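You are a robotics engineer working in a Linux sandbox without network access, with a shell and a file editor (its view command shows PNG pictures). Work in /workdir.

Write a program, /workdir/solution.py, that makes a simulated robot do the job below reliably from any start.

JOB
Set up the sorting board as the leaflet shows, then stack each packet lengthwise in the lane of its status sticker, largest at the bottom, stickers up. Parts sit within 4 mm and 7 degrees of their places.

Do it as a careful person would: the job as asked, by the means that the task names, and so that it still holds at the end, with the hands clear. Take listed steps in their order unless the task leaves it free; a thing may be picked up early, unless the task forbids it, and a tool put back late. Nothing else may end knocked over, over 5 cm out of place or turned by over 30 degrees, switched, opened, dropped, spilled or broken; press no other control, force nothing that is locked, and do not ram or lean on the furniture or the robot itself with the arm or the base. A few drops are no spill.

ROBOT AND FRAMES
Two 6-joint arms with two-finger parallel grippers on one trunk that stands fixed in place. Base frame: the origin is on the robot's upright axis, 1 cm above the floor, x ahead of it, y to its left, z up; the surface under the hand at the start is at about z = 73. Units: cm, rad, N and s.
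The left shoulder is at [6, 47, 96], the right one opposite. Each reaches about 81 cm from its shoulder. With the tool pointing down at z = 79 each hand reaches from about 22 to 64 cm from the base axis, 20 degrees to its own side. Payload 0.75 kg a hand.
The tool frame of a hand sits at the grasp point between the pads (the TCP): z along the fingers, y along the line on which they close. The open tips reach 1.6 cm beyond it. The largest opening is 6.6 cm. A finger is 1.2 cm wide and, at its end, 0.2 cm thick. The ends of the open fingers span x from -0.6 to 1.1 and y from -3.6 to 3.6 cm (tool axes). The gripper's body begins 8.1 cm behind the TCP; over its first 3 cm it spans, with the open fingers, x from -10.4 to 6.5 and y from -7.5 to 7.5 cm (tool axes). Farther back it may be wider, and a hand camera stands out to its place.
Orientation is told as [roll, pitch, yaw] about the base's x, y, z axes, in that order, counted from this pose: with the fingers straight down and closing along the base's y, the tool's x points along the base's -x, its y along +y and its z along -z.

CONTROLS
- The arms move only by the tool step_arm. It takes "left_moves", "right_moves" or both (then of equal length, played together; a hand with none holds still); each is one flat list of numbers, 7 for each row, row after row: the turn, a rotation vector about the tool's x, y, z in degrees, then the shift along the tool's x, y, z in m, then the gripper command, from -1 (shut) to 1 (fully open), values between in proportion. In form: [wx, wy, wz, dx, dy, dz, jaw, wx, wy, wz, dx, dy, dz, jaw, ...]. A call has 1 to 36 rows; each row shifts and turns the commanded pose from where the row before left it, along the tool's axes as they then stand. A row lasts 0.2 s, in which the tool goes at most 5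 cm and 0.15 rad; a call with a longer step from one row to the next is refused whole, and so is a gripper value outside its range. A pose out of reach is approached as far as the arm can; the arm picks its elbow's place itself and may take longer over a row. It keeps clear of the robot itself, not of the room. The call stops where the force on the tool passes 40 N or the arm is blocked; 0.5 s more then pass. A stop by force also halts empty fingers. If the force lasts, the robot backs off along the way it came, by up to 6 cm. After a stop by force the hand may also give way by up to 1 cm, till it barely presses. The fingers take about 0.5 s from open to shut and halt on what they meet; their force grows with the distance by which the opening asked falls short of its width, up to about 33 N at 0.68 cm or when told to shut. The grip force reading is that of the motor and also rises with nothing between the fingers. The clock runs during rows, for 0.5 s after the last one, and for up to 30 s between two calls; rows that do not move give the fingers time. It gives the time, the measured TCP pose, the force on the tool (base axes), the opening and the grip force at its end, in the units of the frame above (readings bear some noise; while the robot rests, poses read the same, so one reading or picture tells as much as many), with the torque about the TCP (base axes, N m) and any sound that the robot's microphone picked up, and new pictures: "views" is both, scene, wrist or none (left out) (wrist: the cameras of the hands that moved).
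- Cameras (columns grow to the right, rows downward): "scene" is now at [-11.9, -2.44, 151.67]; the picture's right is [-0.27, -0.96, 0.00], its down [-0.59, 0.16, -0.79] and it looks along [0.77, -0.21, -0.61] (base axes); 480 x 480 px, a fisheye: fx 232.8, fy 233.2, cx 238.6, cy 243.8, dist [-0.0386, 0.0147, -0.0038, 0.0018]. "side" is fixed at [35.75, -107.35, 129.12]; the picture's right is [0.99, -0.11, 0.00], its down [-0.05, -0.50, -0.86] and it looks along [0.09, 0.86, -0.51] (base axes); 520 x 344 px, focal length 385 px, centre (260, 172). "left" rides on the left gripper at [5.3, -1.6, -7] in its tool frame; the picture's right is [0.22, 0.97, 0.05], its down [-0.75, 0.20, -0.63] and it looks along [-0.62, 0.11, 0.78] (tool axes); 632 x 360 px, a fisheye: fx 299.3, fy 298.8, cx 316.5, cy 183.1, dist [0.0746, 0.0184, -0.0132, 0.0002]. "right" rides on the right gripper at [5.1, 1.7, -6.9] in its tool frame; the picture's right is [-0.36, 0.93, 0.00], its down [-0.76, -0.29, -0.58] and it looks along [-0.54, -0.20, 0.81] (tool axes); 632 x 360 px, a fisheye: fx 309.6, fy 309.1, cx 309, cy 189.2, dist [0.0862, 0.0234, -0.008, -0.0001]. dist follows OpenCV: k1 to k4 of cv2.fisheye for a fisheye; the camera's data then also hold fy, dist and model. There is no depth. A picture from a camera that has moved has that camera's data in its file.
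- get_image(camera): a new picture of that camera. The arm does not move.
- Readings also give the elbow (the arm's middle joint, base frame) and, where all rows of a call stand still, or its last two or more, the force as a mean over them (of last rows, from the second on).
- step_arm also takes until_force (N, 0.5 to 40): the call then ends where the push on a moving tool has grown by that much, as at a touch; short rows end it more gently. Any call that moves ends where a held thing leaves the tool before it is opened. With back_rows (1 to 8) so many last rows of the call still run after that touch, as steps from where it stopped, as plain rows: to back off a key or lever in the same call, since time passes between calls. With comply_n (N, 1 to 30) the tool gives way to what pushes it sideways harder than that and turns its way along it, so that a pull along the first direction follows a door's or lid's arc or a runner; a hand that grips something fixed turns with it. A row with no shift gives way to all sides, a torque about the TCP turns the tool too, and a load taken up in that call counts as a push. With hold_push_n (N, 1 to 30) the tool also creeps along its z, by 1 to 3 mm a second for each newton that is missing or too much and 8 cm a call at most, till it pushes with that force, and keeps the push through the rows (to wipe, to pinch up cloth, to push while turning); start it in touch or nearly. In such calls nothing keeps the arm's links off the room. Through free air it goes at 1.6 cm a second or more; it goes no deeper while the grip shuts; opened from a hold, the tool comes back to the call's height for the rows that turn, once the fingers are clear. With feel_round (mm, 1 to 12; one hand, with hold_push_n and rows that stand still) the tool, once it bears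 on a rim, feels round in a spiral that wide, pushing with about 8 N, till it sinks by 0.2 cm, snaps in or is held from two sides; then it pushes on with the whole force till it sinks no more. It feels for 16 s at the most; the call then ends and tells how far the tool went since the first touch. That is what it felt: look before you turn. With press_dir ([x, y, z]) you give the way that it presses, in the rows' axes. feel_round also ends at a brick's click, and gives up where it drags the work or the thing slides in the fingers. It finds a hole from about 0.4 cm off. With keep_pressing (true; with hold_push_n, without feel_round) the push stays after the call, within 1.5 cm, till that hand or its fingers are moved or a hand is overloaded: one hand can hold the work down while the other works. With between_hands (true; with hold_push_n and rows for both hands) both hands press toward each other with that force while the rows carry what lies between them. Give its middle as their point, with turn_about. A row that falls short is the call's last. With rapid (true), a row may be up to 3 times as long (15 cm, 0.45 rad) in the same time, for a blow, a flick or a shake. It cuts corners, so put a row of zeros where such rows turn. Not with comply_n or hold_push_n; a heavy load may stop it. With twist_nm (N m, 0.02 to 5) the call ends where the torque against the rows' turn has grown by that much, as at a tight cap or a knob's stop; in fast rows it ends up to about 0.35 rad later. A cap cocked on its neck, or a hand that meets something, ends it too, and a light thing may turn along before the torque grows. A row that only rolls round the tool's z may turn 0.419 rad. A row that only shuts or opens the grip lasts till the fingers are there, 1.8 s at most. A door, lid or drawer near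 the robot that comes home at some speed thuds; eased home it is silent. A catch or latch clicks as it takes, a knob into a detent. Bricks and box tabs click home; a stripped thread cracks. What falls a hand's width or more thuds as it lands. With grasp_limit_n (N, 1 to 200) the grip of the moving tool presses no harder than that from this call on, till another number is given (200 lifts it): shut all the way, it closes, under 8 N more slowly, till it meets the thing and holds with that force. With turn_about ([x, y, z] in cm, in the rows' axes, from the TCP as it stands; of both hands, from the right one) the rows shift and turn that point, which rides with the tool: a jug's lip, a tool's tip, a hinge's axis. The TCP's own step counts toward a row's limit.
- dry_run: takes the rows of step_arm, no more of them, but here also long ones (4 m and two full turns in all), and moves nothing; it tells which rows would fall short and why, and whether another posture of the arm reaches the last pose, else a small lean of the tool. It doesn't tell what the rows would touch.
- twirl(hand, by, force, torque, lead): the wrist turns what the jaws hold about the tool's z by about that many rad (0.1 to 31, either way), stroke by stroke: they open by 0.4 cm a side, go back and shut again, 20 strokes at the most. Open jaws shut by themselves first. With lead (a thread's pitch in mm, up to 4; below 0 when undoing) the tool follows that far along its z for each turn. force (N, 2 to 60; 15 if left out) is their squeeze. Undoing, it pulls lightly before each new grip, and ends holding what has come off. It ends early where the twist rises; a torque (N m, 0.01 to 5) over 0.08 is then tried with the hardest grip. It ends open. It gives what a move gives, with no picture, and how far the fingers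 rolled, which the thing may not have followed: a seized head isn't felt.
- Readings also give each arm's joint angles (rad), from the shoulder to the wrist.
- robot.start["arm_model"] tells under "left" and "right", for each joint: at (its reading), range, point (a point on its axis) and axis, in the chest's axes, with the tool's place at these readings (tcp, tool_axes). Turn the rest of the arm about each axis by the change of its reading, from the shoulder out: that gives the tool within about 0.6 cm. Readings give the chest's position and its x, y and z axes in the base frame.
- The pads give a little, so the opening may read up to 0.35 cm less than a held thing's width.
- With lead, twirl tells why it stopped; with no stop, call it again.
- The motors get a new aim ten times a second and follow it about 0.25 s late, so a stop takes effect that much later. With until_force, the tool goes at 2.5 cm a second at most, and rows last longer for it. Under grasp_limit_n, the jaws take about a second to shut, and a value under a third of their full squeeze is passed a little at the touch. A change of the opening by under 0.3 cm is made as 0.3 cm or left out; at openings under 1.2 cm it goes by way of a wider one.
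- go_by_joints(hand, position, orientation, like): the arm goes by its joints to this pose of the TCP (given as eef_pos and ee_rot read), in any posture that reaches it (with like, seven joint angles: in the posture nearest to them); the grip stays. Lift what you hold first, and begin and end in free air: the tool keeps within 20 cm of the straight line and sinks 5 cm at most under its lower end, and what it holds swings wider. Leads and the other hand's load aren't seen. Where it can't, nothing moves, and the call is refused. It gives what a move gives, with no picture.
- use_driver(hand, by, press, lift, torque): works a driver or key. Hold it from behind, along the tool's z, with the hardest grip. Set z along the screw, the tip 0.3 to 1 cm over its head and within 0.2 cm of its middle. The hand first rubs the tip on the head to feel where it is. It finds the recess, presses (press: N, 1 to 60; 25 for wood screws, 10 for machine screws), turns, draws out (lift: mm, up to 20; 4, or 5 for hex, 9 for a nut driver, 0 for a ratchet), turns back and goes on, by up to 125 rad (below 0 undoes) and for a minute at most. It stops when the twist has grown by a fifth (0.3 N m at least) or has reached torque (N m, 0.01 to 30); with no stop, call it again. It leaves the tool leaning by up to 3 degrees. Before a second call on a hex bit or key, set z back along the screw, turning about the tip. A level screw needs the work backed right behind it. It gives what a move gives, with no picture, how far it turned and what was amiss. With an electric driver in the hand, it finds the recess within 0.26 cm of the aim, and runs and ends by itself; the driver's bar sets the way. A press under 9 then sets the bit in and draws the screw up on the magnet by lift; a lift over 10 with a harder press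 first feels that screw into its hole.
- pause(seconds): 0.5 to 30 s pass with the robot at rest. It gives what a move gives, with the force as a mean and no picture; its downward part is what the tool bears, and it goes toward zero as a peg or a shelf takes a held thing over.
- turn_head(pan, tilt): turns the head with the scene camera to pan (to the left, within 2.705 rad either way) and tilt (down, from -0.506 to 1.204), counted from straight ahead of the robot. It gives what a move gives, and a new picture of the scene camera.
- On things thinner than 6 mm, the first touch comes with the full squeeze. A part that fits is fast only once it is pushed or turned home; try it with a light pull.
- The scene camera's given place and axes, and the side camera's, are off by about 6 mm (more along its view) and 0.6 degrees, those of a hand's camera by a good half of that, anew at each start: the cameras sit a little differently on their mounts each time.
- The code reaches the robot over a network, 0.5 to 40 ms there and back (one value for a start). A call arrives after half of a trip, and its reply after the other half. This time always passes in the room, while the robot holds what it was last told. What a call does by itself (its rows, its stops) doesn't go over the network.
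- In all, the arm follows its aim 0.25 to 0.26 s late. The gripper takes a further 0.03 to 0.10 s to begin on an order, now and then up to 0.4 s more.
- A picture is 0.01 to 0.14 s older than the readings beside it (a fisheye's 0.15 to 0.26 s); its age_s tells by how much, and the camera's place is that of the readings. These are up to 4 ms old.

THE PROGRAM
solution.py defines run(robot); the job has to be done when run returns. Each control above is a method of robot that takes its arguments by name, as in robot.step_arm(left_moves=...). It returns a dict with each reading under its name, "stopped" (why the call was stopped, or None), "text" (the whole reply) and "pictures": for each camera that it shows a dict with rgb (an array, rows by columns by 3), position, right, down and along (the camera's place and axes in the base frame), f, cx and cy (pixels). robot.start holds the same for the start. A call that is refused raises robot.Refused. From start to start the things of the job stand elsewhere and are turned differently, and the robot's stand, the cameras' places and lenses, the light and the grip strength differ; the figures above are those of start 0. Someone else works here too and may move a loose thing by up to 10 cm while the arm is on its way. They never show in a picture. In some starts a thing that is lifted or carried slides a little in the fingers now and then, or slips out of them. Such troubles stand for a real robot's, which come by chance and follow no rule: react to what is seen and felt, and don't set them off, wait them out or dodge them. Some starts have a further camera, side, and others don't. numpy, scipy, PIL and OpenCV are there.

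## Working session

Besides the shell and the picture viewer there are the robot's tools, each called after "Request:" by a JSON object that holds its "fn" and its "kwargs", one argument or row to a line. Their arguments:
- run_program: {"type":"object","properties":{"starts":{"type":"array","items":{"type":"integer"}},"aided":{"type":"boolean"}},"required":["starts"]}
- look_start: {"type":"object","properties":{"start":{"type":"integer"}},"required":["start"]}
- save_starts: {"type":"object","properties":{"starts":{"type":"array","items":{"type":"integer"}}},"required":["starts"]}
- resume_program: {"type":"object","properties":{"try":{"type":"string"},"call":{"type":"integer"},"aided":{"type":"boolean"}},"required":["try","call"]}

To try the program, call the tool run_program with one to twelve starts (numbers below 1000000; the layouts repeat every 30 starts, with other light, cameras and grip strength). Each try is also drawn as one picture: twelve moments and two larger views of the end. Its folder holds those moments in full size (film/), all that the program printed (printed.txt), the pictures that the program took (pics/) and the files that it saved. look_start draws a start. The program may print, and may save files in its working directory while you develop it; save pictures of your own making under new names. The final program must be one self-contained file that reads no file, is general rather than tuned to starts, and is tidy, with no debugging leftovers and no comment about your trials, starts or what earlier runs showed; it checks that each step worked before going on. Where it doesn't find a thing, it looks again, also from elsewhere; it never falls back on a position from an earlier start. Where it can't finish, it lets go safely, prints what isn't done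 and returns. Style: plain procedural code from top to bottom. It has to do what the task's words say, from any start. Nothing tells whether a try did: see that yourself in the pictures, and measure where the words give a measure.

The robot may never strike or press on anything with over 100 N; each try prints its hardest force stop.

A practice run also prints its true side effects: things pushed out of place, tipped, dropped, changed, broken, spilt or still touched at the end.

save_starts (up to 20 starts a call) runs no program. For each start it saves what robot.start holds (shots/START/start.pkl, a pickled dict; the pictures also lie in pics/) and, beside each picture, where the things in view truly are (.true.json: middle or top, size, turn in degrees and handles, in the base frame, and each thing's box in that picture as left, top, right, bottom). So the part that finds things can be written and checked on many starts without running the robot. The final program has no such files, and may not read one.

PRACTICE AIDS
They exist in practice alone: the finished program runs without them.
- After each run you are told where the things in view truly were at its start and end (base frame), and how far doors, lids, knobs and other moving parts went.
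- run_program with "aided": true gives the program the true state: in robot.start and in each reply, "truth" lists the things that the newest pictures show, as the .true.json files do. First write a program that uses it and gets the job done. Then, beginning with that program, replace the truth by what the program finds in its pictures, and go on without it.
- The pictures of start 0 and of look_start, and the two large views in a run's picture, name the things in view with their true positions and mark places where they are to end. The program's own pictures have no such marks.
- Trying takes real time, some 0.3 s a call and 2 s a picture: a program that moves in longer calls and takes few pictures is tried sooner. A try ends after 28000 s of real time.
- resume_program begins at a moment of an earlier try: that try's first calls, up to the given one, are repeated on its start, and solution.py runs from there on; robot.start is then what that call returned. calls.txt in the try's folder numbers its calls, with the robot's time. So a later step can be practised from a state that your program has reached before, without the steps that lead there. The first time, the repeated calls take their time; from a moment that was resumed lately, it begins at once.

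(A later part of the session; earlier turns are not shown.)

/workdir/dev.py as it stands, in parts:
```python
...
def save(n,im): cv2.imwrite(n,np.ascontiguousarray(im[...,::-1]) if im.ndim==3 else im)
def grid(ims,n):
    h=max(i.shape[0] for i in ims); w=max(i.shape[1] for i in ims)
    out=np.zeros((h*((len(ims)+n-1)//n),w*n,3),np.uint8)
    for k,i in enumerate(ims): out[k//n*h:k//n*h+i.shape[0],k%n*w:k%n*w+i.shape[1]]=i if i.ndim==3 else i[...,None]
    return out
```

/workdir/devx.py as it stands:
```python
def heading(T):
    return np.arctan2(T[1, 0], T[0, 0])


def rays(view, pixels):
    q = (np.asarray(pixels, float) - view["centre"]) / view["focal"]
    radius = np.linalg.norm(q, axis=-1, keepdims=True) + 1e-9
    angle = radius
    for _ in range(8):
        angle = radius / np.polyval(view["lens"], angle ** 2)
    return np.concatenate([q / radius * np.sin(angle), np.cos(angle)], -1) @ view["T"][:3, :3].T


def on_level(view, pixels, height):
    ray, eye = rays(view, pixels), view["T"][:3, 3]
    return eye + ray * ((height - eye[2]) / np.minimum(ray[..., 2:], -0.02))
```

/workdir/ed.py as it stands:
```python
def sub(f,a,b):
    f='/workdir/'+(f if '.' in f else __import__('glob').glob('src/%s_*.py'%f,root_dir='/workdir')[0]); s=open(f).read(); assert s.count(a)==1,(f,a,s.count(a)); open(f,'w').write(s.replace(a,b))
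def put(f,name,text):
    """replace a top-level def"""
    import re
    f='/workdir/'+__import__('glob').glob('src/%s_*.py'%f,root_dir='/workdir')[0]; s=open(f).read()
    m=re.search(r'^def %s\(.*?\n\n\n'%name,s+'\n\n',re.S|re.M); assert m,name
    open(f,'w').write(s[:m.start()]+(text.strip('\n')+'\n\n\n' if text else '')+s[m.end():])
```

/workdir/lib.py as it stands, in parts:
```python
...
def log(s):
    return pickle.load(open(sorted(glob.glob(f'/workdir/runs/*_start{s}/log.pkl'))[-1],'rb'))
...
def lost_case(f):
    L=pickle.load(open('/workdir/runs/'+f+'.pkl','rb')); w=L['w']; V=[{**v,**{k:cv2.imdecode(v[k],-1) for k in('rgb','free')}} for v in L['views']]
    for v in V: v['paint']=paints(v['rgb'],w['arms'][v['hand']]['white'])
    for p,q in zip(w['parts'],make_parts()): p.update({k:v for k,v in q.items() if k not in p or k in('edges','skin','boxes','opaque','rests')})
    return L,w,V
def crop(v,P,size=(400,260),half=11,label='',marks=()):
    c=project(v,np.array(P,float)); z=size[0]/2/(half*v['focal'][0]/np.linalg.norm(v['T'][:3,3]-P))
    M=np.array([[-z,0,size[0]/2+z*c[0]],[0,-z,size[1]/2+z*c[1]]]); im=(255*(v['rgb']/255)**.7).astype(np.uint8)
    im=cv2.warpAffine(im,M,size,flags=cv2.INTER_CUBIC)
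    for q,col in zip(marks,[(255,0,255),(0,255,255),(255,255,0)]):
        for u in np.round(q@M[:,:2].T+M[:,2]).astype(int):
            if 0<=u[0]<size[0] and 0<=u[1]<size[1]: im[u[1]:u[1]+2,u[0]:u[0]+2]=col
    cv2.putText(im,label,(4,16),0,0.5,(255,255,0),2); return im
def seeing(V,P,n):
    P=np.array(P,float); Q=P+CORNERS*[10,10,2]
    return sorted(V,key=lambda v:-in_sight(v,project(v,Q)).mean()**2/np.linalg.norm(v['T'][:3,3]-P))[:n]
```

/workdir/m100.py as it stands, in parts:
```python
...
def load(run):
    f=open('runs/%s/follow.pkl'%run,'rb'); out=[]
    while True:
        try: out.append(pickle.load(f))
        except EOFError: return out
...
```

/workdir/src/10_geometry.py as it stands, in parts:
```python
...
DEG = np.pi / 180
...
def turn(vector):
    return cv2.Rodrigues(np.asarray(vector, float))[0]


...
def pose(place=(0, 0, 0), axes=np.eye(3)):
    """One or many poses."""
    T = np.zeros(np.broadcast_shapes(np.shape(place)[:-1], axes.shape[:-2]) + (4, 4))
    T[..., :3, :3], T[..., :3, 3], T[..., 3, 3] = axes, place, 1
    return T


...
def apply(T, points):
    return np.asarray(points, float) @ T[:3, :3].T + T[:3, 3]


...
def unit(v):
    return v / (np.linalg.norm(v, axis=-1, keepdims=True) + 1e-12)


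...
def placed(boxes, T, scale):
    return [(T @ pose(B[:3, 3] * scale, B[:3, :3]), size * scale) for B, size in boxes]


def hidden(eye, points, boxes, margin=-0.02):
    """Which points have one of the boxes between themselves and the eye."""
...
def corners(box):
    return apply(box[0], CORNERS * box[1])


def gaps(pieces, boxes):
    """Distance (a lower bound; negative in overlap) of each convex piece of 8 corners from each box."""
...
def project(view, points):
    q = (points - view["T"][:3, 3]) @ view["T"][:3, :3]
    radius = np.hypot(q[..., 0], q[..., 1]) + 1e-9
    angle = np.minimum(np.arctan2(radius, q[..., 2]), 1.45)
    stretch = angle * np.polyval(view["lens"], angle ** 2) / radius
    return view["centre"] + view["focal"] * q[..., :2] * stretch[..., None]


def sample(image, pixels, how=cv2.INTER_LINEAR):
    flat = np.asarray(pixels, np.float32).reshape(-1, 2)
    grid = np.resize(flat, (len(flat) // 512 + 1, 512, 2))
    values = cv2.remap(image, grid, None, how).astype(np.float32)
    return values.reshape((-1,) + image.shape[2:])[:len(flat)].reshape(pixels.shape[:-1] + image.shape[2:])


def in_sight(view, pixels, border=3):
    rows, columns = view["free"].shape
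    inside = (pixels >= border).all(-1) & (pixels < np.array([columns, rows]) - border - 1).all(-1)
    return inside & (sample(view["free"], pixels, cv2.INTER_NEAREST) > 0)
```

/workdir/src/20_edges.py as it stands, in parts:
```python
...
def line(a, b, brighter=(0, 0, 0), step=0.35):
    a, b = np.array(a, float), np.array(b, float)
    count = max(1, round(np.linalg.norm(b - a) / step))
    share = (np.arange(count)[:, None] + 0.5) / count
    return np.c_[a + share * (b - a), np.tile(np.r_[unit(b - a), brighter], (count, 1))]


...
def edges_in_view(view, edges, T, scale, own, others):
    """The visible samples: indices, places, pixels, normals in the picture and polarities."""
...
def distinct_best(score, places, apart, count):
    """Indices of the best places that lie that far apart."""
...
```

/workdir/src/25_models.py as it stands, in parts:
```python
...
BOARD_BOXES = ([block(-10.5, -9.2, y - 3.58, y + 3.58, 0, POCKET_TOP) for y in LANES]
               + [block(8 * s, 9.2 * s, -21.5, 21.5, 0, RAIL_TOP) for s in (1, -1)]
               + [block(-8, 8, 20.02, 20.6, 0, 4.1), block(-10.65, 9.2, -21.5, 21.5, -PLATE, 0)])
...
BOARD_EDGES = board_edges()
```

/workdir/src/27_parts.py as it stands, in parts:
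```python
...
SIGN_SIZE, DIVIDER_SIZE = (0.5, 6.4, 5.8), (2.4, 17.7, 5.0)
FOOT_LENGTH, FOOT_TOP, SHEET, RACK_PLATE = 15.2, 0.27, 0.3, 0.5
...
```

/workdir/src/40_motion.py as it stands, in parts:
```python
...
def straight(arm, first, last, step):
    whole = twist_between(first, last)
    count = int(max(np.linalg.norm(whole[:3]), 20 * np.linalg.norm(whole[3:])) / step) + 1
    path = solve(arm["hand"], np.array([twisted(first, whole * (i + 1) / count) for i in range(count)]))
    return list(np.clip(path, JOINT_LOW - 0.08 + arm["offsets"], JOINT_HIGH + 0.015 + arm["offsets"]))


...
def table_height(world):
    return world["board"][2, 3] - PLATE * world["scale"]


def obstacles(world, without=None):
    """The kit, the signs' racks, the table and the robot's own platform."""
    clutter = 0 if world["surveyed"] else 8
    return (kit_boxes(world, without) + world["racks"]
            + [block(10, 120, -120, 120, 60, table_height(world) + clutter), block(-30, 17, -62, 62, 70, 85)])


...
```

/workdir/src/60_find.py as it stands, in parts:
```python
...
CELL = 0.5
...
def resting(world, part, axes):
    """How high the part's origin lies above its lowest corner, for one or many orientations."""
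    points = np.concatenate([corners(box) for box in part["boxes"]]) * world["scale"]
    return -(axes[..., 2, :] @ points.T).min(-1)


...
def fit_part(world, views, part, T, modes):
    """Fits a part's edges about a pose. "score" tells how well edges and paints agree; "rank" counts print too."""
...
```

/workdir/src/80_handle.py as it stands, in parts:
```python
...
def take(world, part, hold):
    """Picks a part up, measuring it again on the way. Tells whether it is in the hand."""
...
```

View /workdir/v/a.png

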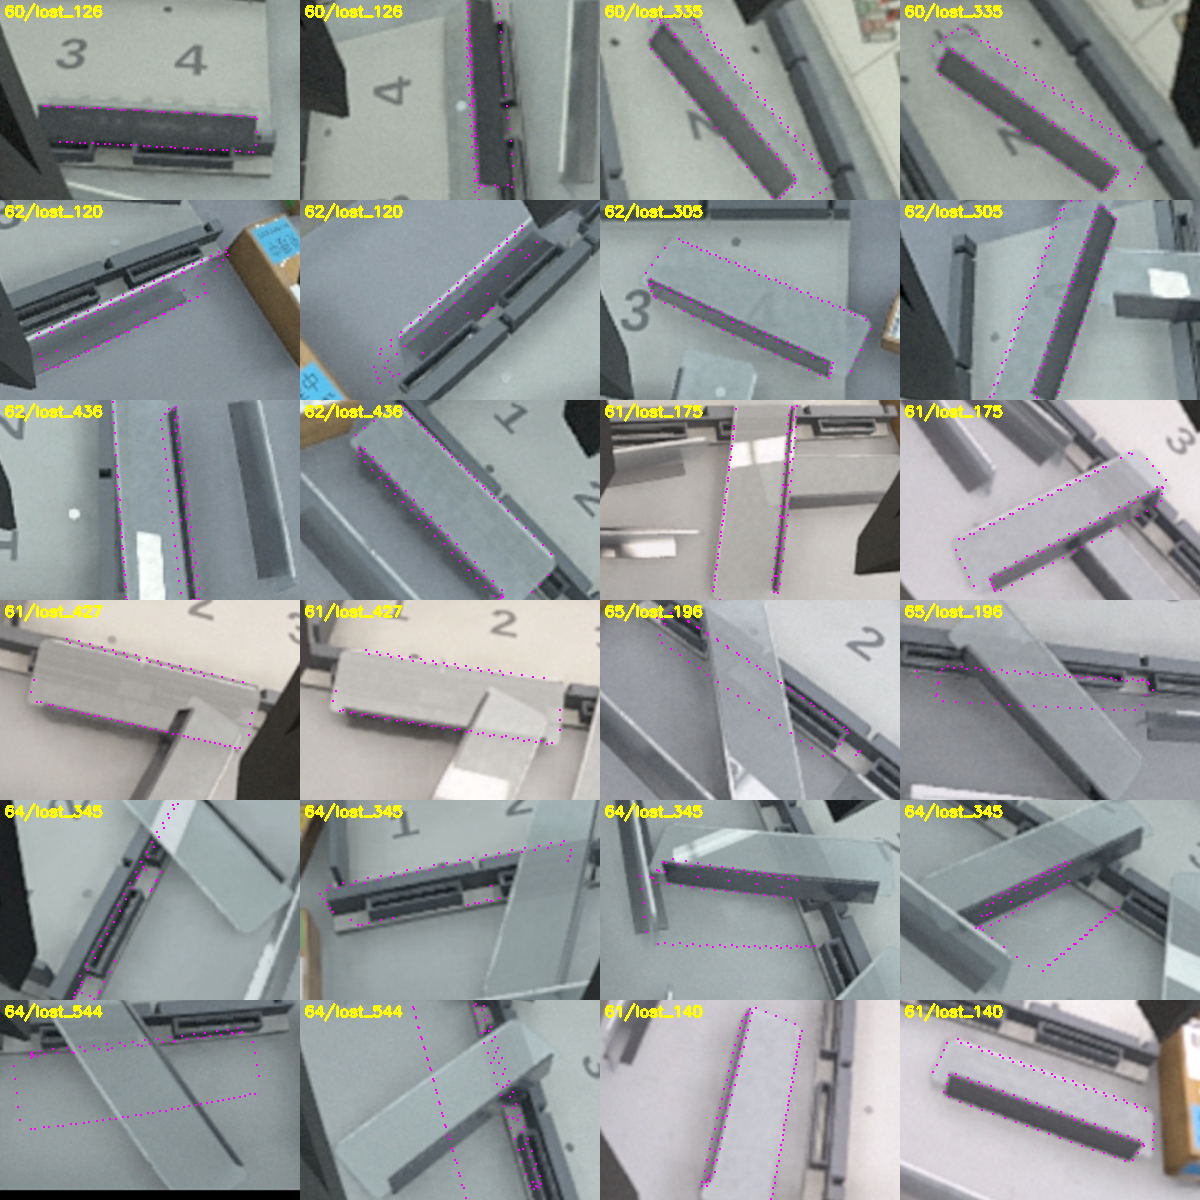

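```bash
cd /workdir && cat > src/61_lines.py <<'E'
# ---------------------------------------------------------------- finding a fallen divider
# A divider has no colour, but long straight edges. Each view is laid out as a plan of the table's
# plane, in which these stay straight. Places and directions in a plan are complex numbers.

GRAIN = 0.11


def without_known_edges(world, view):
    """A copy of a view in which the edges of the board and of the known parts are not to be used."""
    known = [(BOARD_EDGES, BOARD_BOXES, world["board"])]
    known += [(part["edges"], part["opaque"], part["T"]) for part in world["parts"] if part["T"] is not None]
    free = view["free"].copy()
    for edges, own, T in known:
        index, points, _, _, _ = edges_in_view(view, edges, T, world["scale"], own, [])
        along = 0.3 * edges[index, 3:6] @ T[:3, :3].T
        dashes = project(view, np.stack([points - along, points + along], 1))
        cv2.polylines(free, np.round(dashes).astype(np.int32), False, 0, 3)
    return {**view, "free": free}


def make_plan(view, low, high):
    """The straight edges in a view's plan, and a map of their doubled directions."""
    x, y = np.meshgrid(np.arange(low[0], high[0], GRAIN), np.arange(low[1], high[1], GRAIN))
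    grey = sample(view["rgb"].mean(2, np.float32), project(view, np.dstack([x, y, 0 * x + low[2]])))
    found = cv2.createLineSegmentDetector(1, 0.7, 0.6, 0.8).detect(np.uint8(88 * np.log(grey / 15 + 1)))[0]
    ends = np.reshape([] if found is None else found, (-1, 2, 2))
    lines = low + GRAIN * np.pad(ends, ((0, 0), (0, 0), (0, 1)))
    usable = in_sight(view, project(view, np.linspace(lines[:, 0], lines[:, 1], 9))).mean(0) > 0.6
    usable &= np.linalg.norm(lines[:, 1] - lines[:, 0], axis=1) > 1
    field = np.zeros(x.shape + (2,), np.float32)
    for a, b in ends[usable]:
        doubled = 2 * np.arctan2(*(b - a)[::-1].astype(float))
        cv2.line(field, np.round(a).astype(int), np.round(b).astype(int), (np.cos(doubled), np.sin(doubled)), 3)
    return {"eye": view["T"][:3, 3], "low": low, "lines": lines[usable],
            "field": cv2.GaussianBlur(field, (0, 0), 1.5).view(np.complex64)[..., 0]}


def agreement(plans, points, directions):
    """For each row of points with the directions of edges there: in how many plans they meet such edges."""
    total = 0
    for plan in plans:
        ray = (points - plan["eye"]) / (points - plan["eye"])[..., 2:]
        cell = ((plan["eye"] - plan["low"] - ray * (plan["eye"] - plan["low"])[2]) / GRAIN + 0.5).astype(int)
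        seen = plan["field"].take(np.ravel_multi_index((cell[..., 1], cell[..., 0]), plan["field"].shape, "clip"))
        doubled = ((directions - ray * directions[..., 2:]) @ [1, -1j, 0]) ** 2
        total += np.maximum((seen * doubled).real / (abs(doubled) + 1e-3), 0) ** 2
    return total.mean(-1)


def lines_in_space(plans, count):
    """The middles and directions of the long edges on which the plans agree best."""
    heights, slopes = (grid.reshape(-1, 1) for grid in np.mgrid[0:8:0.2, -0.52:0.53:0.04])
    lines, found = [(np.linalg.norm(b - a), a, b, plan) for plan in plans for a, b in plan["lines"]], []
    for length, a, b, plan in sorted(lines, key=lambda line: -line[0])[:20 * len(plans)]:
        rises = np.maximum(heights + slopes * np.linspace(-0.5, 0.5, 7) * length, 0)[..., None]
        points = np.linspace(a, b, 7) + (plan["eye"] - np.linspace(a, b, 7)) * rises / (plan["eye"] - a)[2]
        directions = unit(points[:, -1:] - points[:, :1])
        score = agreement([other for other in plans if other is not plan], points, directions) - abs(slopes[:, 0]) / 2
        best = score.argmax()
        found.append((score[best] * min(length, 12) ** 0.5 * (length < 25), points[best, 3], directions[best, 0]))
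    return [line[1:] for line in sorted(found, key=lambda line: -line[0])[:count]]


def guess_by_lines(world, views, evidence, part):
    """Likely poses of a divider that lies in any way, best first: turned and shifted about each long edge."""
    low, high = evidence["low"] - [5, 5, 0], evidence["low"] + CELL * np.array(evidence["cells"].shape[:3]) + 5
    plans, edges, scale = [make_plan(view, low, high) for view in views], part["edges"][::9], world["scale"]
    flange = np.array([part["size"][0], 0, FOOT_TOP]) / 2
    ways = np.array([pose((0, 0, 0), turn(roll * DEG * Y)) @ pose(shift * Y - scale * edge)
                     for edge in (part["size"] * Z, flange, flange * [-1, 1, 1])
                     for roll in range(0, 360, 6) for shift in np.arange(-4.5, 4.6, 1.5)])
    guesses = []
    for middle, along in lines_in_space(plans, 40):
        across = unit(np.cross(along, Z))
        poses = pose(middle, np.c_[across, along, np.cross(across, along)]) @ ways
        lowest = poses[:, 2, 3] - resting(world, part, poses[:, :3, :3]) - low[2]
        poses = poses[(lowest > -0.5) & (lowest < 6)]
        axes = poses[:, :3, :3].transpose(0, 2, 1)
        score = agreement(plans, poses[:, None, :3, 3] + scale * edges[:, :3] @ axes, edges[:, 3:6] @ axes)
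        guesses += [(score[i], poses[i]) for i in distinct_best(score, poses[:, :3, 2], 0.4, 3)]
    marks = np.array([np.r_[T[:3, 3], 4 * T[:3, 2]] for _, T in guesses])
    return [guesses[i] for i in distinct_best(np.array([guess[0] for guess in guesses]), marks, 1.4, 30)]


E
cat > m107.py <<'E'
from lib import *
import time,sys
C=[('60/lost_126',(51.1,-25.7,75.3)),('60/lost_335',(57.8,-6.2,74.5)),('62/lost_120',(38.8,-34.6,75.8)),('62/lost_305',(51.9,-40.2,74.6)),
('62/lost_436',(39.6,-14.5,75.2)),('61/lost_175',(39.1,-3.3,77.7)),('61/lost_427',(44.9,7.2,76.0)),('65/lost_196',(38.9,13.2,77.3)),('64/lost_345',(43.8,9.0,77.7)),('64/lost_345',(39.8,-0.7,77.2)),('64/lost_544',(37.8,-12.5,77.1)),('61/lost_140',(39.8,-14.5,74.9))]
if __name__=='__main__':
  for f,P in C:
    L,w,V=lost_case('028_start'+f); p=[q for q in w['parts'] if q['T'] is None][0]; t=time.time()
    low=np.r_[L['low'][:2],table_height(w)]; ev={'low':low,'cells':np.zeros(np.r_[(L['high']-low)[:2]/CELL,30].astype(int))}
    M=[without_known_edges(w,v) for v in V]; G=guess_by_lines(w,M,ev,p); t=time.time()-t
    print(f,len(V),'%.1fs'%t,' '.join('%.2f/%.0f'%(s,np.linalg.norm(apply(T,2.5*Z)-P)) for s,T in G[:10]),flush=True)
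E
python3 m107.py
```

```text
60/lost_126 6 0.7s 1.78/28 1.76/26 1.59/26 1.57/1 1.57/24 1.56/26 1.54/24 1.53/6 1.46/26 1.45/26
60/lost_335 6 0.7s 1.92/1 1.58/5 1.54/3 1.40/11 1.36/15 1.36/5 1.35/13 1.28/14 1.27/18 1.25/16
62/lost_120 6 0.7s 2.57/14 2.11/9 2.08/14 2.03/9 1.81/13 1.81/13 1.75/12 1.75/9 1.72/26 1.68/22
62/lost_305 5 0.5s 2.46/14 2.19/13 2.14/1 2.11/15 1.91/13 1.86/13 1.82/11 1.75/15 1.73/15 1.70/14
62/lost_436 5 0.5s 1.74/1 1.72/0 1.59/19 1.54/14 1.54/6 1.50/2 1.48/19 1.48/19 1.42/15 1.41/15
61/lost_175 9 1.1s 2.57/2 2.50/17 2.47/16 2.40/15 2.39/16 2.39/17 2.36/14 2.35/11 2.31/15 2.29/1
61/lost_427 9 1.0s 2.49/1 2.34/13 2.12/2 2.11/5 2.10/2 2.10/0 2.04/13 2.01/13 1.98/20 1.97/20
65/lost_196 5 0.6s 1.58/17 1.52/12 1.38/19 1.32/16 1.29/17 1.27/12 1.26/15 1.18/18 1.18/1 1.16/1
64/lost_345 10 1.2s 2.98/7 2.35/8 2.31/7 2.30/23 2.23/20 2.22/20 2.21/20 2.21/18 2.21/11 2.16/22
64/lost_345 10 1.3s 2.98/4 2.35/5 2.31/5 2.30/15 2.23/11 2.22/15 2.21/13 2.21/10 2.21/2 2.16/14
64/lost_544 6 0.7s 2.18/1 1.63/1 1.61/0 1.53/5 1.51/2 1.51/1 1.51/2 1.49/1 1.37/34 1.35/2
61/lost_140 5 0.5s 2.76/0 2.22/2 2.04/1 2.01/0 1.94/5 1.93/1 1.79/3 1.78/16 1.76/12 1.75/4
```

```bash
cd /workdir && cat > m108.py <<'E'
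from m107 import *
ims=[]
for i in map(int,sys.argv[1:]):
    f,P=C[i]; L,w,V=lost_case('028_start'+f); p=[q for q in w['parts'] if q['T'] is None][0]
    low=np.r_[L['low'][:2],table_height(w)]; ev={'low':low,'cells':np.zeros(np.r_[(L['high']-low)[:2]/CELL,30].astype(int))}
    M=[without_known_edges(w,v) for v in V]; G=guess_by_lines(w,M,ev,p)
    for v in seeing(M,(apply(G[0][1],2.5*Z)+P)/2,2):
        pl=make_plan(v,low-[5,5,0],L['high']+5); im=(255*(v['rgb']/255)**.7).astype(np.uint8)
        for l in pl['lines']: cv2.polylines(im,[project(v,np.linspace(*l,9)).round().astype(np.int32)],False,(0,200,0))
        for (s,T),c in zip(G,[(255,0,255),(255,0,0),(0,0,255)]):
            for u in project(v,apply(T,p['edges'][::4,:3]*w['scale'])).round().astype(int): cv2.circle(im,u,1,c,-1)
        ims.append(im)
save('v/a.png',grid(ims,2))
E
python3 m108.py 0 2 7
```

```text
(no output)
```

View /workdir/v/a.png

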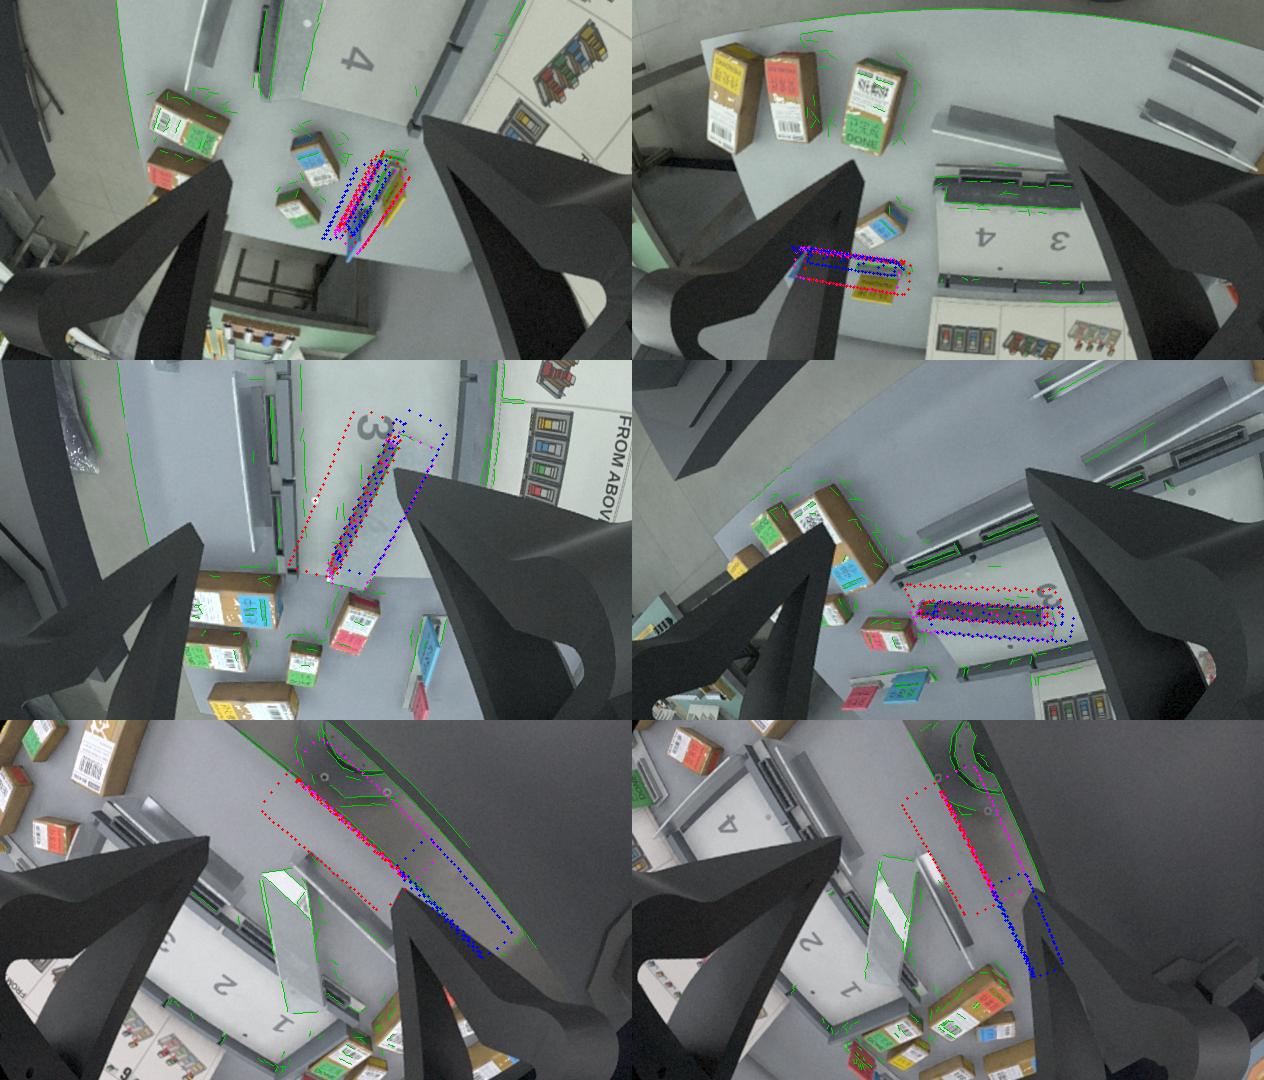

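```bash
cd /workdir && cat > e1.py <<'E'
from ed import *
sub('61','''    """For each row of points with the directions of edges there: in how many plans they meet such edges."""''','''    """For points with the directions of edges there: in how many plans they meet such an edge."""''')
sub('61','    return total.mean(-1)\n','    return total\n')
sub('61','''        score = agreement([other for other in plans if other is not plan], points, directions) - abs(slopes[:, 0]) / 2
''','''        others = [other for other in plans if other is not plan]
        score = agreement(others, points, directions).mean(1) - abs(slopes[:, 0]) / 2
''')
put('61','guess_by_lines','''def skeleton(part):
    """A divider's long edges, samples of its outline, and their weights: negative where an edge must not go on."""
    x, y, z = part["size"] * [0.5, 0.5, 1]
    ridges = np.array([(0, 0, z), (x, 0, FOOT_TOP / 2), (-x, 0, FOOT_TOP / 2)])
    lines = [(line(ridge - 7.5 * Y, ridge + 7.5 * Y, step=1.8), 1) for ridge in ridges]
    for end in (Y, -Y):
        lines += [(line(y * end + Z, y * end + z * Z, step=1), 1), (line(*ridges[1:] + FOOT_LENGTH / 2 * end, step=1), 1)]
        lines += [(line(ridge + (y + 1) * end, ridge + (y + 4) * end, step=1.5), -1) for ridge in ridges]
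    return ridges, np.concatenate([rows for rows, _ in lines]), np.array([w for rows, w in lines for _ in rows])


def guess_by_lines(world, views, evidence, part):
    """Likely poses of a divider that lies in any way, best first: turned and shifted about each long edge."""
    low, high = evidence["low"] - [5, 5, 0], evidence["low"] + CELL * np.array(evidence["cells"].shape[:3]) + 5
    plans, (ridges, edges, weights) = [make_plan(view, low, high) for view in views], skeleton(part)
    ways = np.array([pose(shift * Y, turn(roll * DEG * Y)) @ pose(-world["scale"] * ridge)
                     for ridge in ridges for roll in range(0, 360, 6) for shift in np.arange(-4.5, 4.6, 1.5)])

    def scores(poses):
        axes = poses[:, :3, :3].transpose(0, 2, 1)
        points = poses[:, None, :3, 3] + world["scale"] * edges[:, :3] @ axes
        return agreement(plans, points, edges[:, 3:6] @ axes) @ weights / weights.sum()

    guesses = []
    for middle, along in lines_in_space(plans, 40):
        across = unit(np.cross(along, Z))
        poses = pose(middle, np.c_[across, along, np.cross(across, along)]) @ ways
        poses = poses[poses[:, 2, 3] - resting(world, part, poses[:, :3, :3]) > low[2] - 0.5]
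        for T in poses[distinct_best(scores(poses), poses[:, :3, 2], 0.4, 3)]:
            for stride in (1, 0.6, 0.3):
                noise = world["random"].normal(size=(50, 6)) * stride * [0.1, 1, 0.1, 0.015, 0.05, 0.015]
                noise[0] = 0
                near = T @ pose(noise[:, :3], Rotation.from_rotvec(noise[:, 3:]).as_matrix())
                T = near[scores(near).argmax()]
            guesses.append(T)
    guesses = np.array(guesses)
    score = scores(guesses)
    return [(score[i], guesses[i]) for i in distinct_best(score, np.c_[guesses[:, :3, 3], 4 * guesses[:, :3, 2]], 1.4, 30)]
''')
E
python3 e1.py; cat > m107.py <<'E'
from lib import *
import time,sys
C=[('60/lost_126',(51.1,-25.7,75.3)),('60/lost_335',(57.8,-6.2,74.5)),('62/lost_120',(51.9,-40.2,74.6)),('62/lost_305',(38.8,-37.6,75.8)),
('62/lost_436',(39.6,-14.5,75.2)),('61/lost_175',(39.1,-3.3,77.7)),('61/lost_427',(44.9,7.2,76.0)),('65/lost_196',(38.9,13.2,77.3)),('64/lost_345',(43.8,9.0,77.7)),('64/lost_127',(39.8,-0.7,77.2)),('64/lost_544',(37.8,-12.5,77.1)),('61/lost_140',(39.8,-14.5,74.9))]
if __name__=='__main__':
  for f,P in C:
    L,w,V=lost_case('028_start'+f); p=[q for q in w['parts'] if q['T'] is None][0]; t=time.time()
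    low=np.r_[L['low'][:2],table_height(w)]; ev={'low':low,'cells':np.zeros(np.r_[(L['high']-low)[:2]/CELL,30].astype(int))}
    M=[without_known_edges(w,v) for v in V]; G=guess_by_lines(w,M,ev,p); t=time.time()-t
    m=np.diag([.2,.2,.2,.04,.04,.03])
    print(f,len(V),'%.1fs'%t,' '.join('%.1f/%.0f(%.0f,%.0f)'%(s,np.linalg.norm(apply(T,2.5*Z)-P),100*fit_part(w,V,p,T,m)['support'],100*fit_part(w,M,p,T,m)['support']) for s,T in G[:5]),flush=True)
E
python3 m107.py
```

```text
60/lost_126 6 1.0s 2.7/27(45,37) 2.5/1(55,49) 2.5/3(35,25) 2.5/27(43,36) 2.5/3(23,22)
60/lost_335 6 0.9s 3.4/1(54,54) 2.7/5(40,38) 2.4/3(43,43) 2.3/14(37,34) 2.3/3(28,26)
62/lost_120 6 1.0s 4.4/1(58,54) 3.3/5(44,43) 3.0/2(29,28) 2.9/1(31,30) 2.7/17(39,38)
62/lost_305 5 0.8s 4.3/1(61,58) 4.1/13(56,52) 3.3/2(34,33) 3.0/0(45,42) 2.8/1(34,31)
62/lost_436 5 0.8s 2.7/1(45,48) 2.5/0(49,45) 2.3/0(45,36) 2.3/2(44,47) 2.3/1(47,45)
61/lost_175 9 1.5s 4.5/2(46,39) 4.0/1(27,22) 3.4/2(32,29) 3.4/1(30,26) 3.0/4(22,21)
61/lost_427 9 1.4s 4.3/13(49,45) 3.6/13(28,27) 3.4/1(37,30) 3.4/13(28,24) 3.4/5(18,18)
65/lost_196 5 0.8s 2.4/1(48,42) 1.9/2(35,28) 1.9/1(31,28) 1.8/16(34,34) 1.7/1(32,25)
64/lost_345 10 1.6s 5.3/7(50,45) 3.6/7(31,26) 3.5/12(33,30) 3.4/6(26,21) 3.0/7(26,21)
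64/lost_127 6 0.9s 4.4/13(56,53) 3.0/12(29,26) 2.9/17(37,35) 2.8/13(27,26) 2.7/12(33,29)
64/lost_544 6 0.9s 3.5/1(47,45) 2.7/1(27,24) 2.5/1(28,28) 2.5/15(52,48) 2.4/5(32,29)
61/lost_140 5 0.8s 4.5/0(57,56) 3.2/5(40,40) 3.1/1(42,42) 2.9/4(42,42) 2.7/0(29,28)
```

```bash
cd /workdir && cat > e1.py <<'E'
from ed import *
s=open('src/61_lines.py').read()
s=s[:s.index('def skeleton(')]+'''def skeleton():
    """Samples of a divider's outline and their weights, which are negative where an edge must not go on."""
    _, half, top = np.array(DIVIDER_SIZE) * [1, 0.5, 1]
    lines = [(line(ridge - 7.5 * Y, ridge + 7.5 * Y, step=1.8), 1) for ridge in RIDGES]
    for end in (Y, -Y):
        lines += [(line(half * end + Z, half * end + top * Z, step=1), 1),
                  (line(*(RIDGES[1:] + FOOT_LENGTH / 2 * end), step=1), 1)]
        lines += [(line(ridge + (half + 1) * end, ridge + (half + 4) * end, step=1.5), -1) for ridge in RIDGES]
    return np.concatenate([rows for rows, _ in lines]), np.array([weight for rows, weight in lines for _ in rows])


SKELETON, SKELETON_WEIGHTS = skeleton()


def outline_scores(world, plans, poses):
    axes = poses[:, :3, :3].transpose(0, 2, 1)
    points = poses[:, None, :3, 3] + world["scale"] * SKELETON[:, :3] @ axes
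    return agreement(plans, points, SKELETON[:, 3:6] @ axes) @ SKELETON_WEIGHTS


def guess_by_lines(world, plans, part):
    """Likely poses of a divider, best first: it is turned and shifted about each long edge that the plans show."""
    ways = np.array([pose(shift * Y, turn(roll * DEG * Y)) @ pose(-world["scale"] * ridge)
                     for ridge in RIDGES for roll in range(0, 360, 6) for shift in np.arange(-4.5, 4.6, 1.5)])
    guesses = []
    for middle, along in lines_in_space(plans, 40):
        across = unit(np.cross(along, Z))
        poses = pose(middle, np.c_[across, along, np.cross(across, along)]) @ ways
        poses = poses[poses[:, 2, 3] - resting(world, part, poses[:, :3, :3]) > table_height(world) - 0.5]
        for T in poses[distinct_best(outline_scores(world, plans, poses), poses[:, :3, 2], 0.4, 3)]:
            for stride in (1, 0.6, 0.3):
                noise = world["random"].normal(size=(50, 6)) * stride * [0.1, 1, 0.1, 0.015, 0.05, 0.015]
                noise[0] = 0
                near = T @ pose(noise[:, :3], Rotation.from_rotvec(noise[:, 3:]).as_matrix())
                T = near[outline_scores(world, plans, near).argmax()]
            guesses.append(T)
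    guesses = np.reshape([T for T in guesses if can_rest(world, part, T, 0.8)], (-1, 4, 4))
    marks = np.c_[guesses[:, :3, 3], 4 * guesses[:, :3, 2]]
    return guesses[distinct_best(outline_scores(world, plans, guesses), marks, 1.4, 5)]


def can_rest(world, part, T, slack):
    """Whether the part in this pose is over the table and touches something, but cuts into nothing."""
    pieces = np.array([corners((B, size * [1, 0.9, 1])) for B, size in placed(part["boxes"], T, world["scale"])])
    return (-slack < gaps(pieces, obstacles(world, part)).min() < slack + 0.3
            and cv2.pointPolygonTest(world["table"], T[:2, 3].tolist(), True) > -7)


def find_divider(world, views, low, high, part):
    """The pose of a divider that stands or lies in any way in a region, or None."""
    fresh = [without_known_edges(world, view) for view in views]
    plans, options = [make_plan(view, np.r_[low[:2] - 5, table_height(world)], high + 5) for view in fresh], []
    for guess in guess_by_lines(world, plans, part):
        fit = fit_part(world, views, part, guess, np.diag([0.2, 0.2, 0.2, 0.04, 0.04, 0.03]))
        points = apply(fit["T"], world["scale"] * SKELETON[SKELETON_WEIGHTS > 0, :3])
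        shown = sum(in_sight(view, project(view, points)).sum() for view in views)
        share = outline_scores(world, plans, fit["T"][None])[0] / (shown + len(points))
        options.append((share * fit["support"], fit["T"]))
        DBG.append((share, fit["support"], fit["T"]))
    return max([(0.1, None)] + options, key=lambda option: option[0])[1]


'''
s=s.replace('GRAIN = 0.11\n','GRAIN = 0.11\nRIDGES = np.array([(0, 0, DIVIDER_SIZE[2])] + [(side * DIVIDER_SIZE[0] / 2, 0, FOOT_TOP / 2) for side in (1, -1)])\n')
open('src/61_lines.py','w').write(s)
E
python3 e1.py; cat > m109.py <<'E'
from lib import *
import glob,sys,pickle,time
TR={'028_start60':[(51.1,-25.7,75.3),(57.8,-6.2,74.5)],'028_start62':[(51.9,-40.2,74.6),(38.8,-37.6,75.8),(39.6,-14.5,75.2)],'028_start61':[(39.1,-3.3,77.7),(44.9,7.2,76.0),(39.8,-14.5,74.9)],
'028_start65':[(38.9,13.2,77.3),(34,-7.3,77.2)],'028_start64':[(43.8,9.0,77.7),(39.8,-0.7,77.2),(37.8,-12.5,77.1)]}
DBG=find_divider.__globals__['DBG']=[]; out=[]
F=[f[5:-4] for d in sys.argv[2:] for f in sorted(glob.glob('runs/%s/lost_*.pkl'%d),key=lambda f:(f[:16],int(f.split('_')[-1][:-4])))]
for f in F:
    L,w,V=lost_case(f); lost=[q for q in w['parts'] if q['T'] is None and q['kind']=='divider']; s=''
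    for p in lost:
        DBG.clear(); T=find_divider(w,V,L['low'],L['high'],p); p['T']=T
        if not DBG: s+=' none'; break
        a,b,B=max(DBG,key=lambda d:d[0]*d[1]); m=apply(B,2.5*Z); d=min([np.linalg.norm(m-P) for P in TR.get(f[:11],[])]+[99])
        s+=' %s%.0f,%.0f(%.0f,%.0f)'%('*' if d<2.6 else '',m[0],m[1],100*a,100*b); out.append((f,B,a,b,d))
        if T is None: break
    if lost: print(f[9:11]+f[16:]+s,end=' |',flush=True)
pickle.dump(out,open(sys.argv[1],'wb'))
E
export OMP_NUM_THREADS=1 OPENBLAS_NUM_THREADS=1; python3 m109.py f1.pkl 028_start6[012] > a.txt 2>&1 & python3 m109.py f2.pkl 028_start6[45] 018_start37 021_start44 024_start55 024_start76 025_start60 026_start65 > b.txt 2>&1; wait; cat a.txt b.txt
```

```text
60_126 71,-11(26,38) |60_153 28,3(15,25) |60_182 *51,-26(25,44) |60_192 *51,-26(20,45) |60_241 *51,-26(28,49) |60_252 *50,-25(27,31) |60_273 52,10(27,44) |60_335 *57,-6(34,54) |60_361 53,11(29,49) |60_416 53,10(25,45) |61_140 *40,-14(44,57) |61_175 *40,-5(29,46) |61_201 71,1(31,26) |61_228 *40,-5(29,47) |61_249 *40,-5(35,49) |61_275 64,-3(20,31) |61_301 *40,-5(25,46) |61_323 *40,-5(33,48) |61_348 68,-4(31,35) |61_373 66,-18(25,32) |61_407 36,5(43,45) *40,-5(30,47) *45,7(23,51) |61_427 *40,-5(33,49) *45,7(23,39) |61_452 *45,7(28,48) 72,12(31,27) |61_478 *40,-5(28,54) 66,-18(20,28) |61_498 *40,-5(37,52) *45,7(29,38) |61_523 *45,7(26,44) 64,32(22,42) |61_549 68,-24(23,30) |61_569 *40,-5(33,49) *45,7(28,38) |61_595 *45,7(26,48) 64,34(22,42) |61_622 68,-24(22,29) |61_686 *40,-5(24,54) 25,2(15,21) |61_704 *40,-5(32,52) *44,7(16,54) |62_120 *51,-40(41,58) |62_139 58,10(22,40) |62_165 *51,-40(36,42) |62_175 *51,-40(46,57) |62_198 58,9(23,27) |62_223 *51,-40(45,53) |62_235 *51,-40(47,60) |62_254 58,9(18,36) |62_280 *51,-40(44,54) |62_305 *38,-38(51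,61) *51,-40(41,56) |62_323 21,-11(15,28) |62_336 20,-23(22,32) |62_360 58,9(19,28) |62_402 *51,-40(29,57) 23,-9(15,34) |62_412 *51,-40(27,56) 21,-34(25,41) |62_436 *39,-15(30,51) *38,-38(30,58) |62_455 51,-5(20,44) |62_501 *38,-38(39,55) |62_511 *38,-38(34,56) |62_534 55,10(27,26) |62_560 *51,-40(44,53) |62_570 23,-24(16,31) |62_595 22,3(21,34) |62_607 21,-23(23,28) |64_127 *40,-13(48,56) |64_153 66,29(24,41) |64_179 *40,-13(34,55) |64_196 29,9(17,26) |64_222 *40,-13(42,48) |64_246 *40,-13(40,54) |64_323 *40,-13(36,52) 43,2(31,44) |64_345 43,2(33,50) 28,-4(14,34) |64_371 56,19(22,36) |64_397 *40,-13(38,53) 43,2(32,53) |64_419 43,2(31,51) 25,-2(21,24) |64_444 65,28(28,48) 43,2(30,46) |64_469 *40,-13(42,55) 59,-41(25,41) |64_492 43,2(39,52) |64_517 65,28(31,40) |64_544 *38,-12(38,47) |64_569 65,28(27,39) 72,16(25,30) |64_595 *38,-13(41,51) 69,-2(29,35) |64_607 *38,-12(40,47) |64_623 23,-28(17,25) |64_635 23,-43(16,33) |64_660 56,18(15,38) |64_686 *38,-12(38,52) |64_698 24,-33(15,34) |64_724 43,2(32,51) |64_750 69,-12(27,28) |64_764 37,-58(14,26) |64_803 *40,-1(41,50) *44,9(38,42) *38,-13(32,50) |65_143 *35,-7(48,68) |65_196 *40,13(24,48) |65_221 *40,13(21,50) |65_255 34,-4(51,49) *40,13(28,46) |65_276 60,-29(24,49) |65_301 *40,13(35,53) |65_324 59,-29(19,37) |65_344 *40,13(24,44) |65_369 25,23(13,31) |65_392 61,-30(18,35) |65_416 24,-8(15,23) |65_441 68,6(24,28) |65_465 60,-31(18,41) |37_118 36,-32(52,62) |44_123 35,-15(53,64) |55_181 34,-21(56,66) |76_149 31,25(52,71) |60_124 33,-43(19,28) |60_149 59,23(27,46) |60_223 28,1(16,26) |60_244 25,0(14,24) |60_356 26,12(13,30) |60_371 34,-47(15,26) |65_214 25,24(14,29) |65_238 59,43(18,37) |65_260 60,-30(19,43) |65_272 23,23(14,30) |65_297 22,45(21,31) |65_320 60,-30(21,41) |65_343 25,-0(12,26) |65_362 23,4(20,22) |65_389 24,1(22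,28) |65_413 60,-30(22,38) |65_435 27,-6(13,23) |65_462 23,19(16,26) |65_486 59,-30(26,36) |
```

```bash
cd /workdir && cat > e1.py <<'E'
from ed import *
put('61','make_plan','''def make_plan(world, view, low, high):
    """The straight edges in a view that belong to nothing known, and a map of their doubled directions."""
    x, y = np.meshgrid(np.arange(low[0], high[0], GRAIN), np.arange(low[1], high[1], GRAIN))
    grey = sample(view["rgb"].mean(2, np.float32), project(view, np.dstack([x, y, 0 * x + low[2]])))
    found = cv2.createLineSegmentDetector(1, 0.7, 0.6, 0.8).detect(np.uint8(88 * np.log(grey / 15 + 1)))[0]
    ends = np.reshape([] if found is None else found, (-1, 2, 2))
    lines, eye = low + GRAIN * np.pad(ends, ((0, 0), (0, 0), (0, 1))), view["T"][:3, 3]
    fresh = in_sight(without_known_edges(world, view), project(view, np.linspace(lines[:, 0], lines[:, 1], 9)))
    usable = (fresh.mean(0) > 0.6) & (np.linalg.norm(lines[:, 1] - lines[:, 0], axis=1) > 1)
    usable &= ~hidden(eye, lines.mean(1), world["racks"] + world["leaflet"], 1)
    field = np.zeros(x.shape + (2,), np.float32)
    for a, b in ends[usable]:
        doubled = 2 * np.arctan2(*(b - a)[::-1].astype(float))
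        cv2.line(field, np.round(a).astype(int), np.round(b).astype(int), (np.cos(doubled), np.sin(doubled)), 3)
    return {"eye": eye, "low": low, "lines": lines[usable],
            "field": cv2.GaussianBlur(field, (0, 0), 1.5).view(np.complex64)[..., 0]}
''')
sub('61','''    fresh = [without_known_edges(world, view) for view in views]
    plans, options = [make_plan(view, np.r_[low[:2] - 5, table_height(world)], high + 5) for view in fresh], []
''','''    plans, options = [make_plan(world, view, np.r_[low[:2] - 5, table_height(world)], high + 5) for view in views], []
''')
sub('61','''T[:2, 3].tolist(), True) > -7)''','''pieces[0, :, :2].mean(0).tolist(), True) > -3.5)''')
E
python3 e1.py; export OMP_NUM_THREADS=1 OPENBLAS_NUM_THREADS=1; python3 m109.py f1.pkl 028_start6[012] > a.txt 2>&1 & python3 m109.py f2.pkl 028_start6[45] 018_start37 021_start44 024_start55 024_start76 025_start60 026_start65 > b.txt 2>&1; wait; cat > m110.py <<'E'
import re
s=open('a.txt').read()+open('b.txt').read(); T=[];F=[]
if 'Error' in s: print(s[-600:])
for c in s.split('|'):
    for m in re.finditer(r'(\*?)(-?\d+,-?\d+)\((-?\d+),(\d+)\)',c):
        true=m[1] or m[2] in('43,2','36,5','34,-4') or c[:2] in('37','44','55','76')
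        (T if true else F).append((int(m[3])*int(m[4])//10,c.split()[0],m[2],m[3],m[4]))
f=lambda L:' '.join('%d:%s@%s(%s,%s)'%x for x in L)
print(len(T),'true, lowest',f(sorted(T)[:12])); print(len(F),'false, highest',f(sorted(F)[::-1][:10])); print([c for c in s.split('|') if c.startswith(('60_126','60_153'))])
E
python3 m110.py
```

```text
92 true, lowest 43:64_196@45,7(10,43) 64:61_478@45,7(18,36) 66:64_419@39,-13(20,33) 77:60_252@51,-26(19,41) 86:61_704@44,7(16,54) 89:61_427@45,7(23,39) 90:60_192@51,-26(20,45) 105:65_221@40,13(21,50) 105:65_344@40,13(24,44) 107:61_569@45,7(29,37) 108:60_182@51,-26(24,45) 110:61_498@45,7(29,38)
55 false, highest 148:60_416@54,6(27,55) 118:60_273@52,10(27,44) 94:62_198@50,-5(22,43) 88:62_455@51,-5(20,44) 72:64_371@54,19(20,36) 70:60_149@53,7(16,44) 68:62_412@23,-32(20,34) 62:61_523@55,19(17,37) 60:62_139@50,-3(19,32) 60:61_348@55,21(20,30)
['60_126 *50,-26(23,50) ', '60_153 28,3(15,25) ']
```

```bash
cd /workdir && sed -n 3,14p src/25_models.py; grep -n -i "wall" src/25_models.py | tail -5; cat > m111.py <<'E'
from lib import *
import pickle,sys
O=pickle.load(open('f1.pkl','rb'))+pickle.load(open('f2.pkl','rb')); ims=[]
for key in sys.argv[1:]:
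    s,n=key.split('_'); f,T,a,b,d=[o for o in O if o[0].endswith('%s/lost_%s'%(s,n))][-1]
    L,w,V=lost_case(f); p=w['parts'][-1]; P=apply(T,2.5*Z)
    ims+=[crop(v,P,(300,200),label=key,marks=[project(v,apply(T,p['edges'][::4,:3]*w['scale']))]) for v in seeing(V,P,2)]
save('v/a.png',grid(ims,4))
E
python3 m111.py 60_416 60_273 62_198 60_126 60_252 61_427
```

```text
# x along the lanes and away from the signs, y to the left.

LANES = (15.0, 5.0, -5.0, -15.0)
SLOTS = (10.0, 0.0, -10.0, -20.0)
PLATE, RAIL_TOP, POCKET_X, POCKET_TOP = 0.85, 1.95, -9.87, 1.37
# The pockets for the signs, the two rails, the wall and the plate.
BOARD_BOXES = ([block(-10.5, -9.2, y - 3.58, y + 3.58, 0, POCKET_TOP) for y in LANES]
               + [block(8 * s, 9.2 * s, -21.5, 21.5, 0, RAIL_TOP) for s in (1, -1)]
               + [block(-8, 8, 20.02, 20.6, 0, 4.1), block(-10.65, 9.2, -21.5, 21.5, -PLATE, 0)])
# Outlines of the lane numbers: the lane's y, then x and y of each corner in 0.01 cm.
NUMERALS = (
    (15, [169, 23, 126, 90, 108, 105, 74, 101, 112, 34, 105, 23, -114, 23, -124, 31, -124, 102, -133, 109, -164,
8:# The pockets for the signs, the two rails, the wall and the plate.
```

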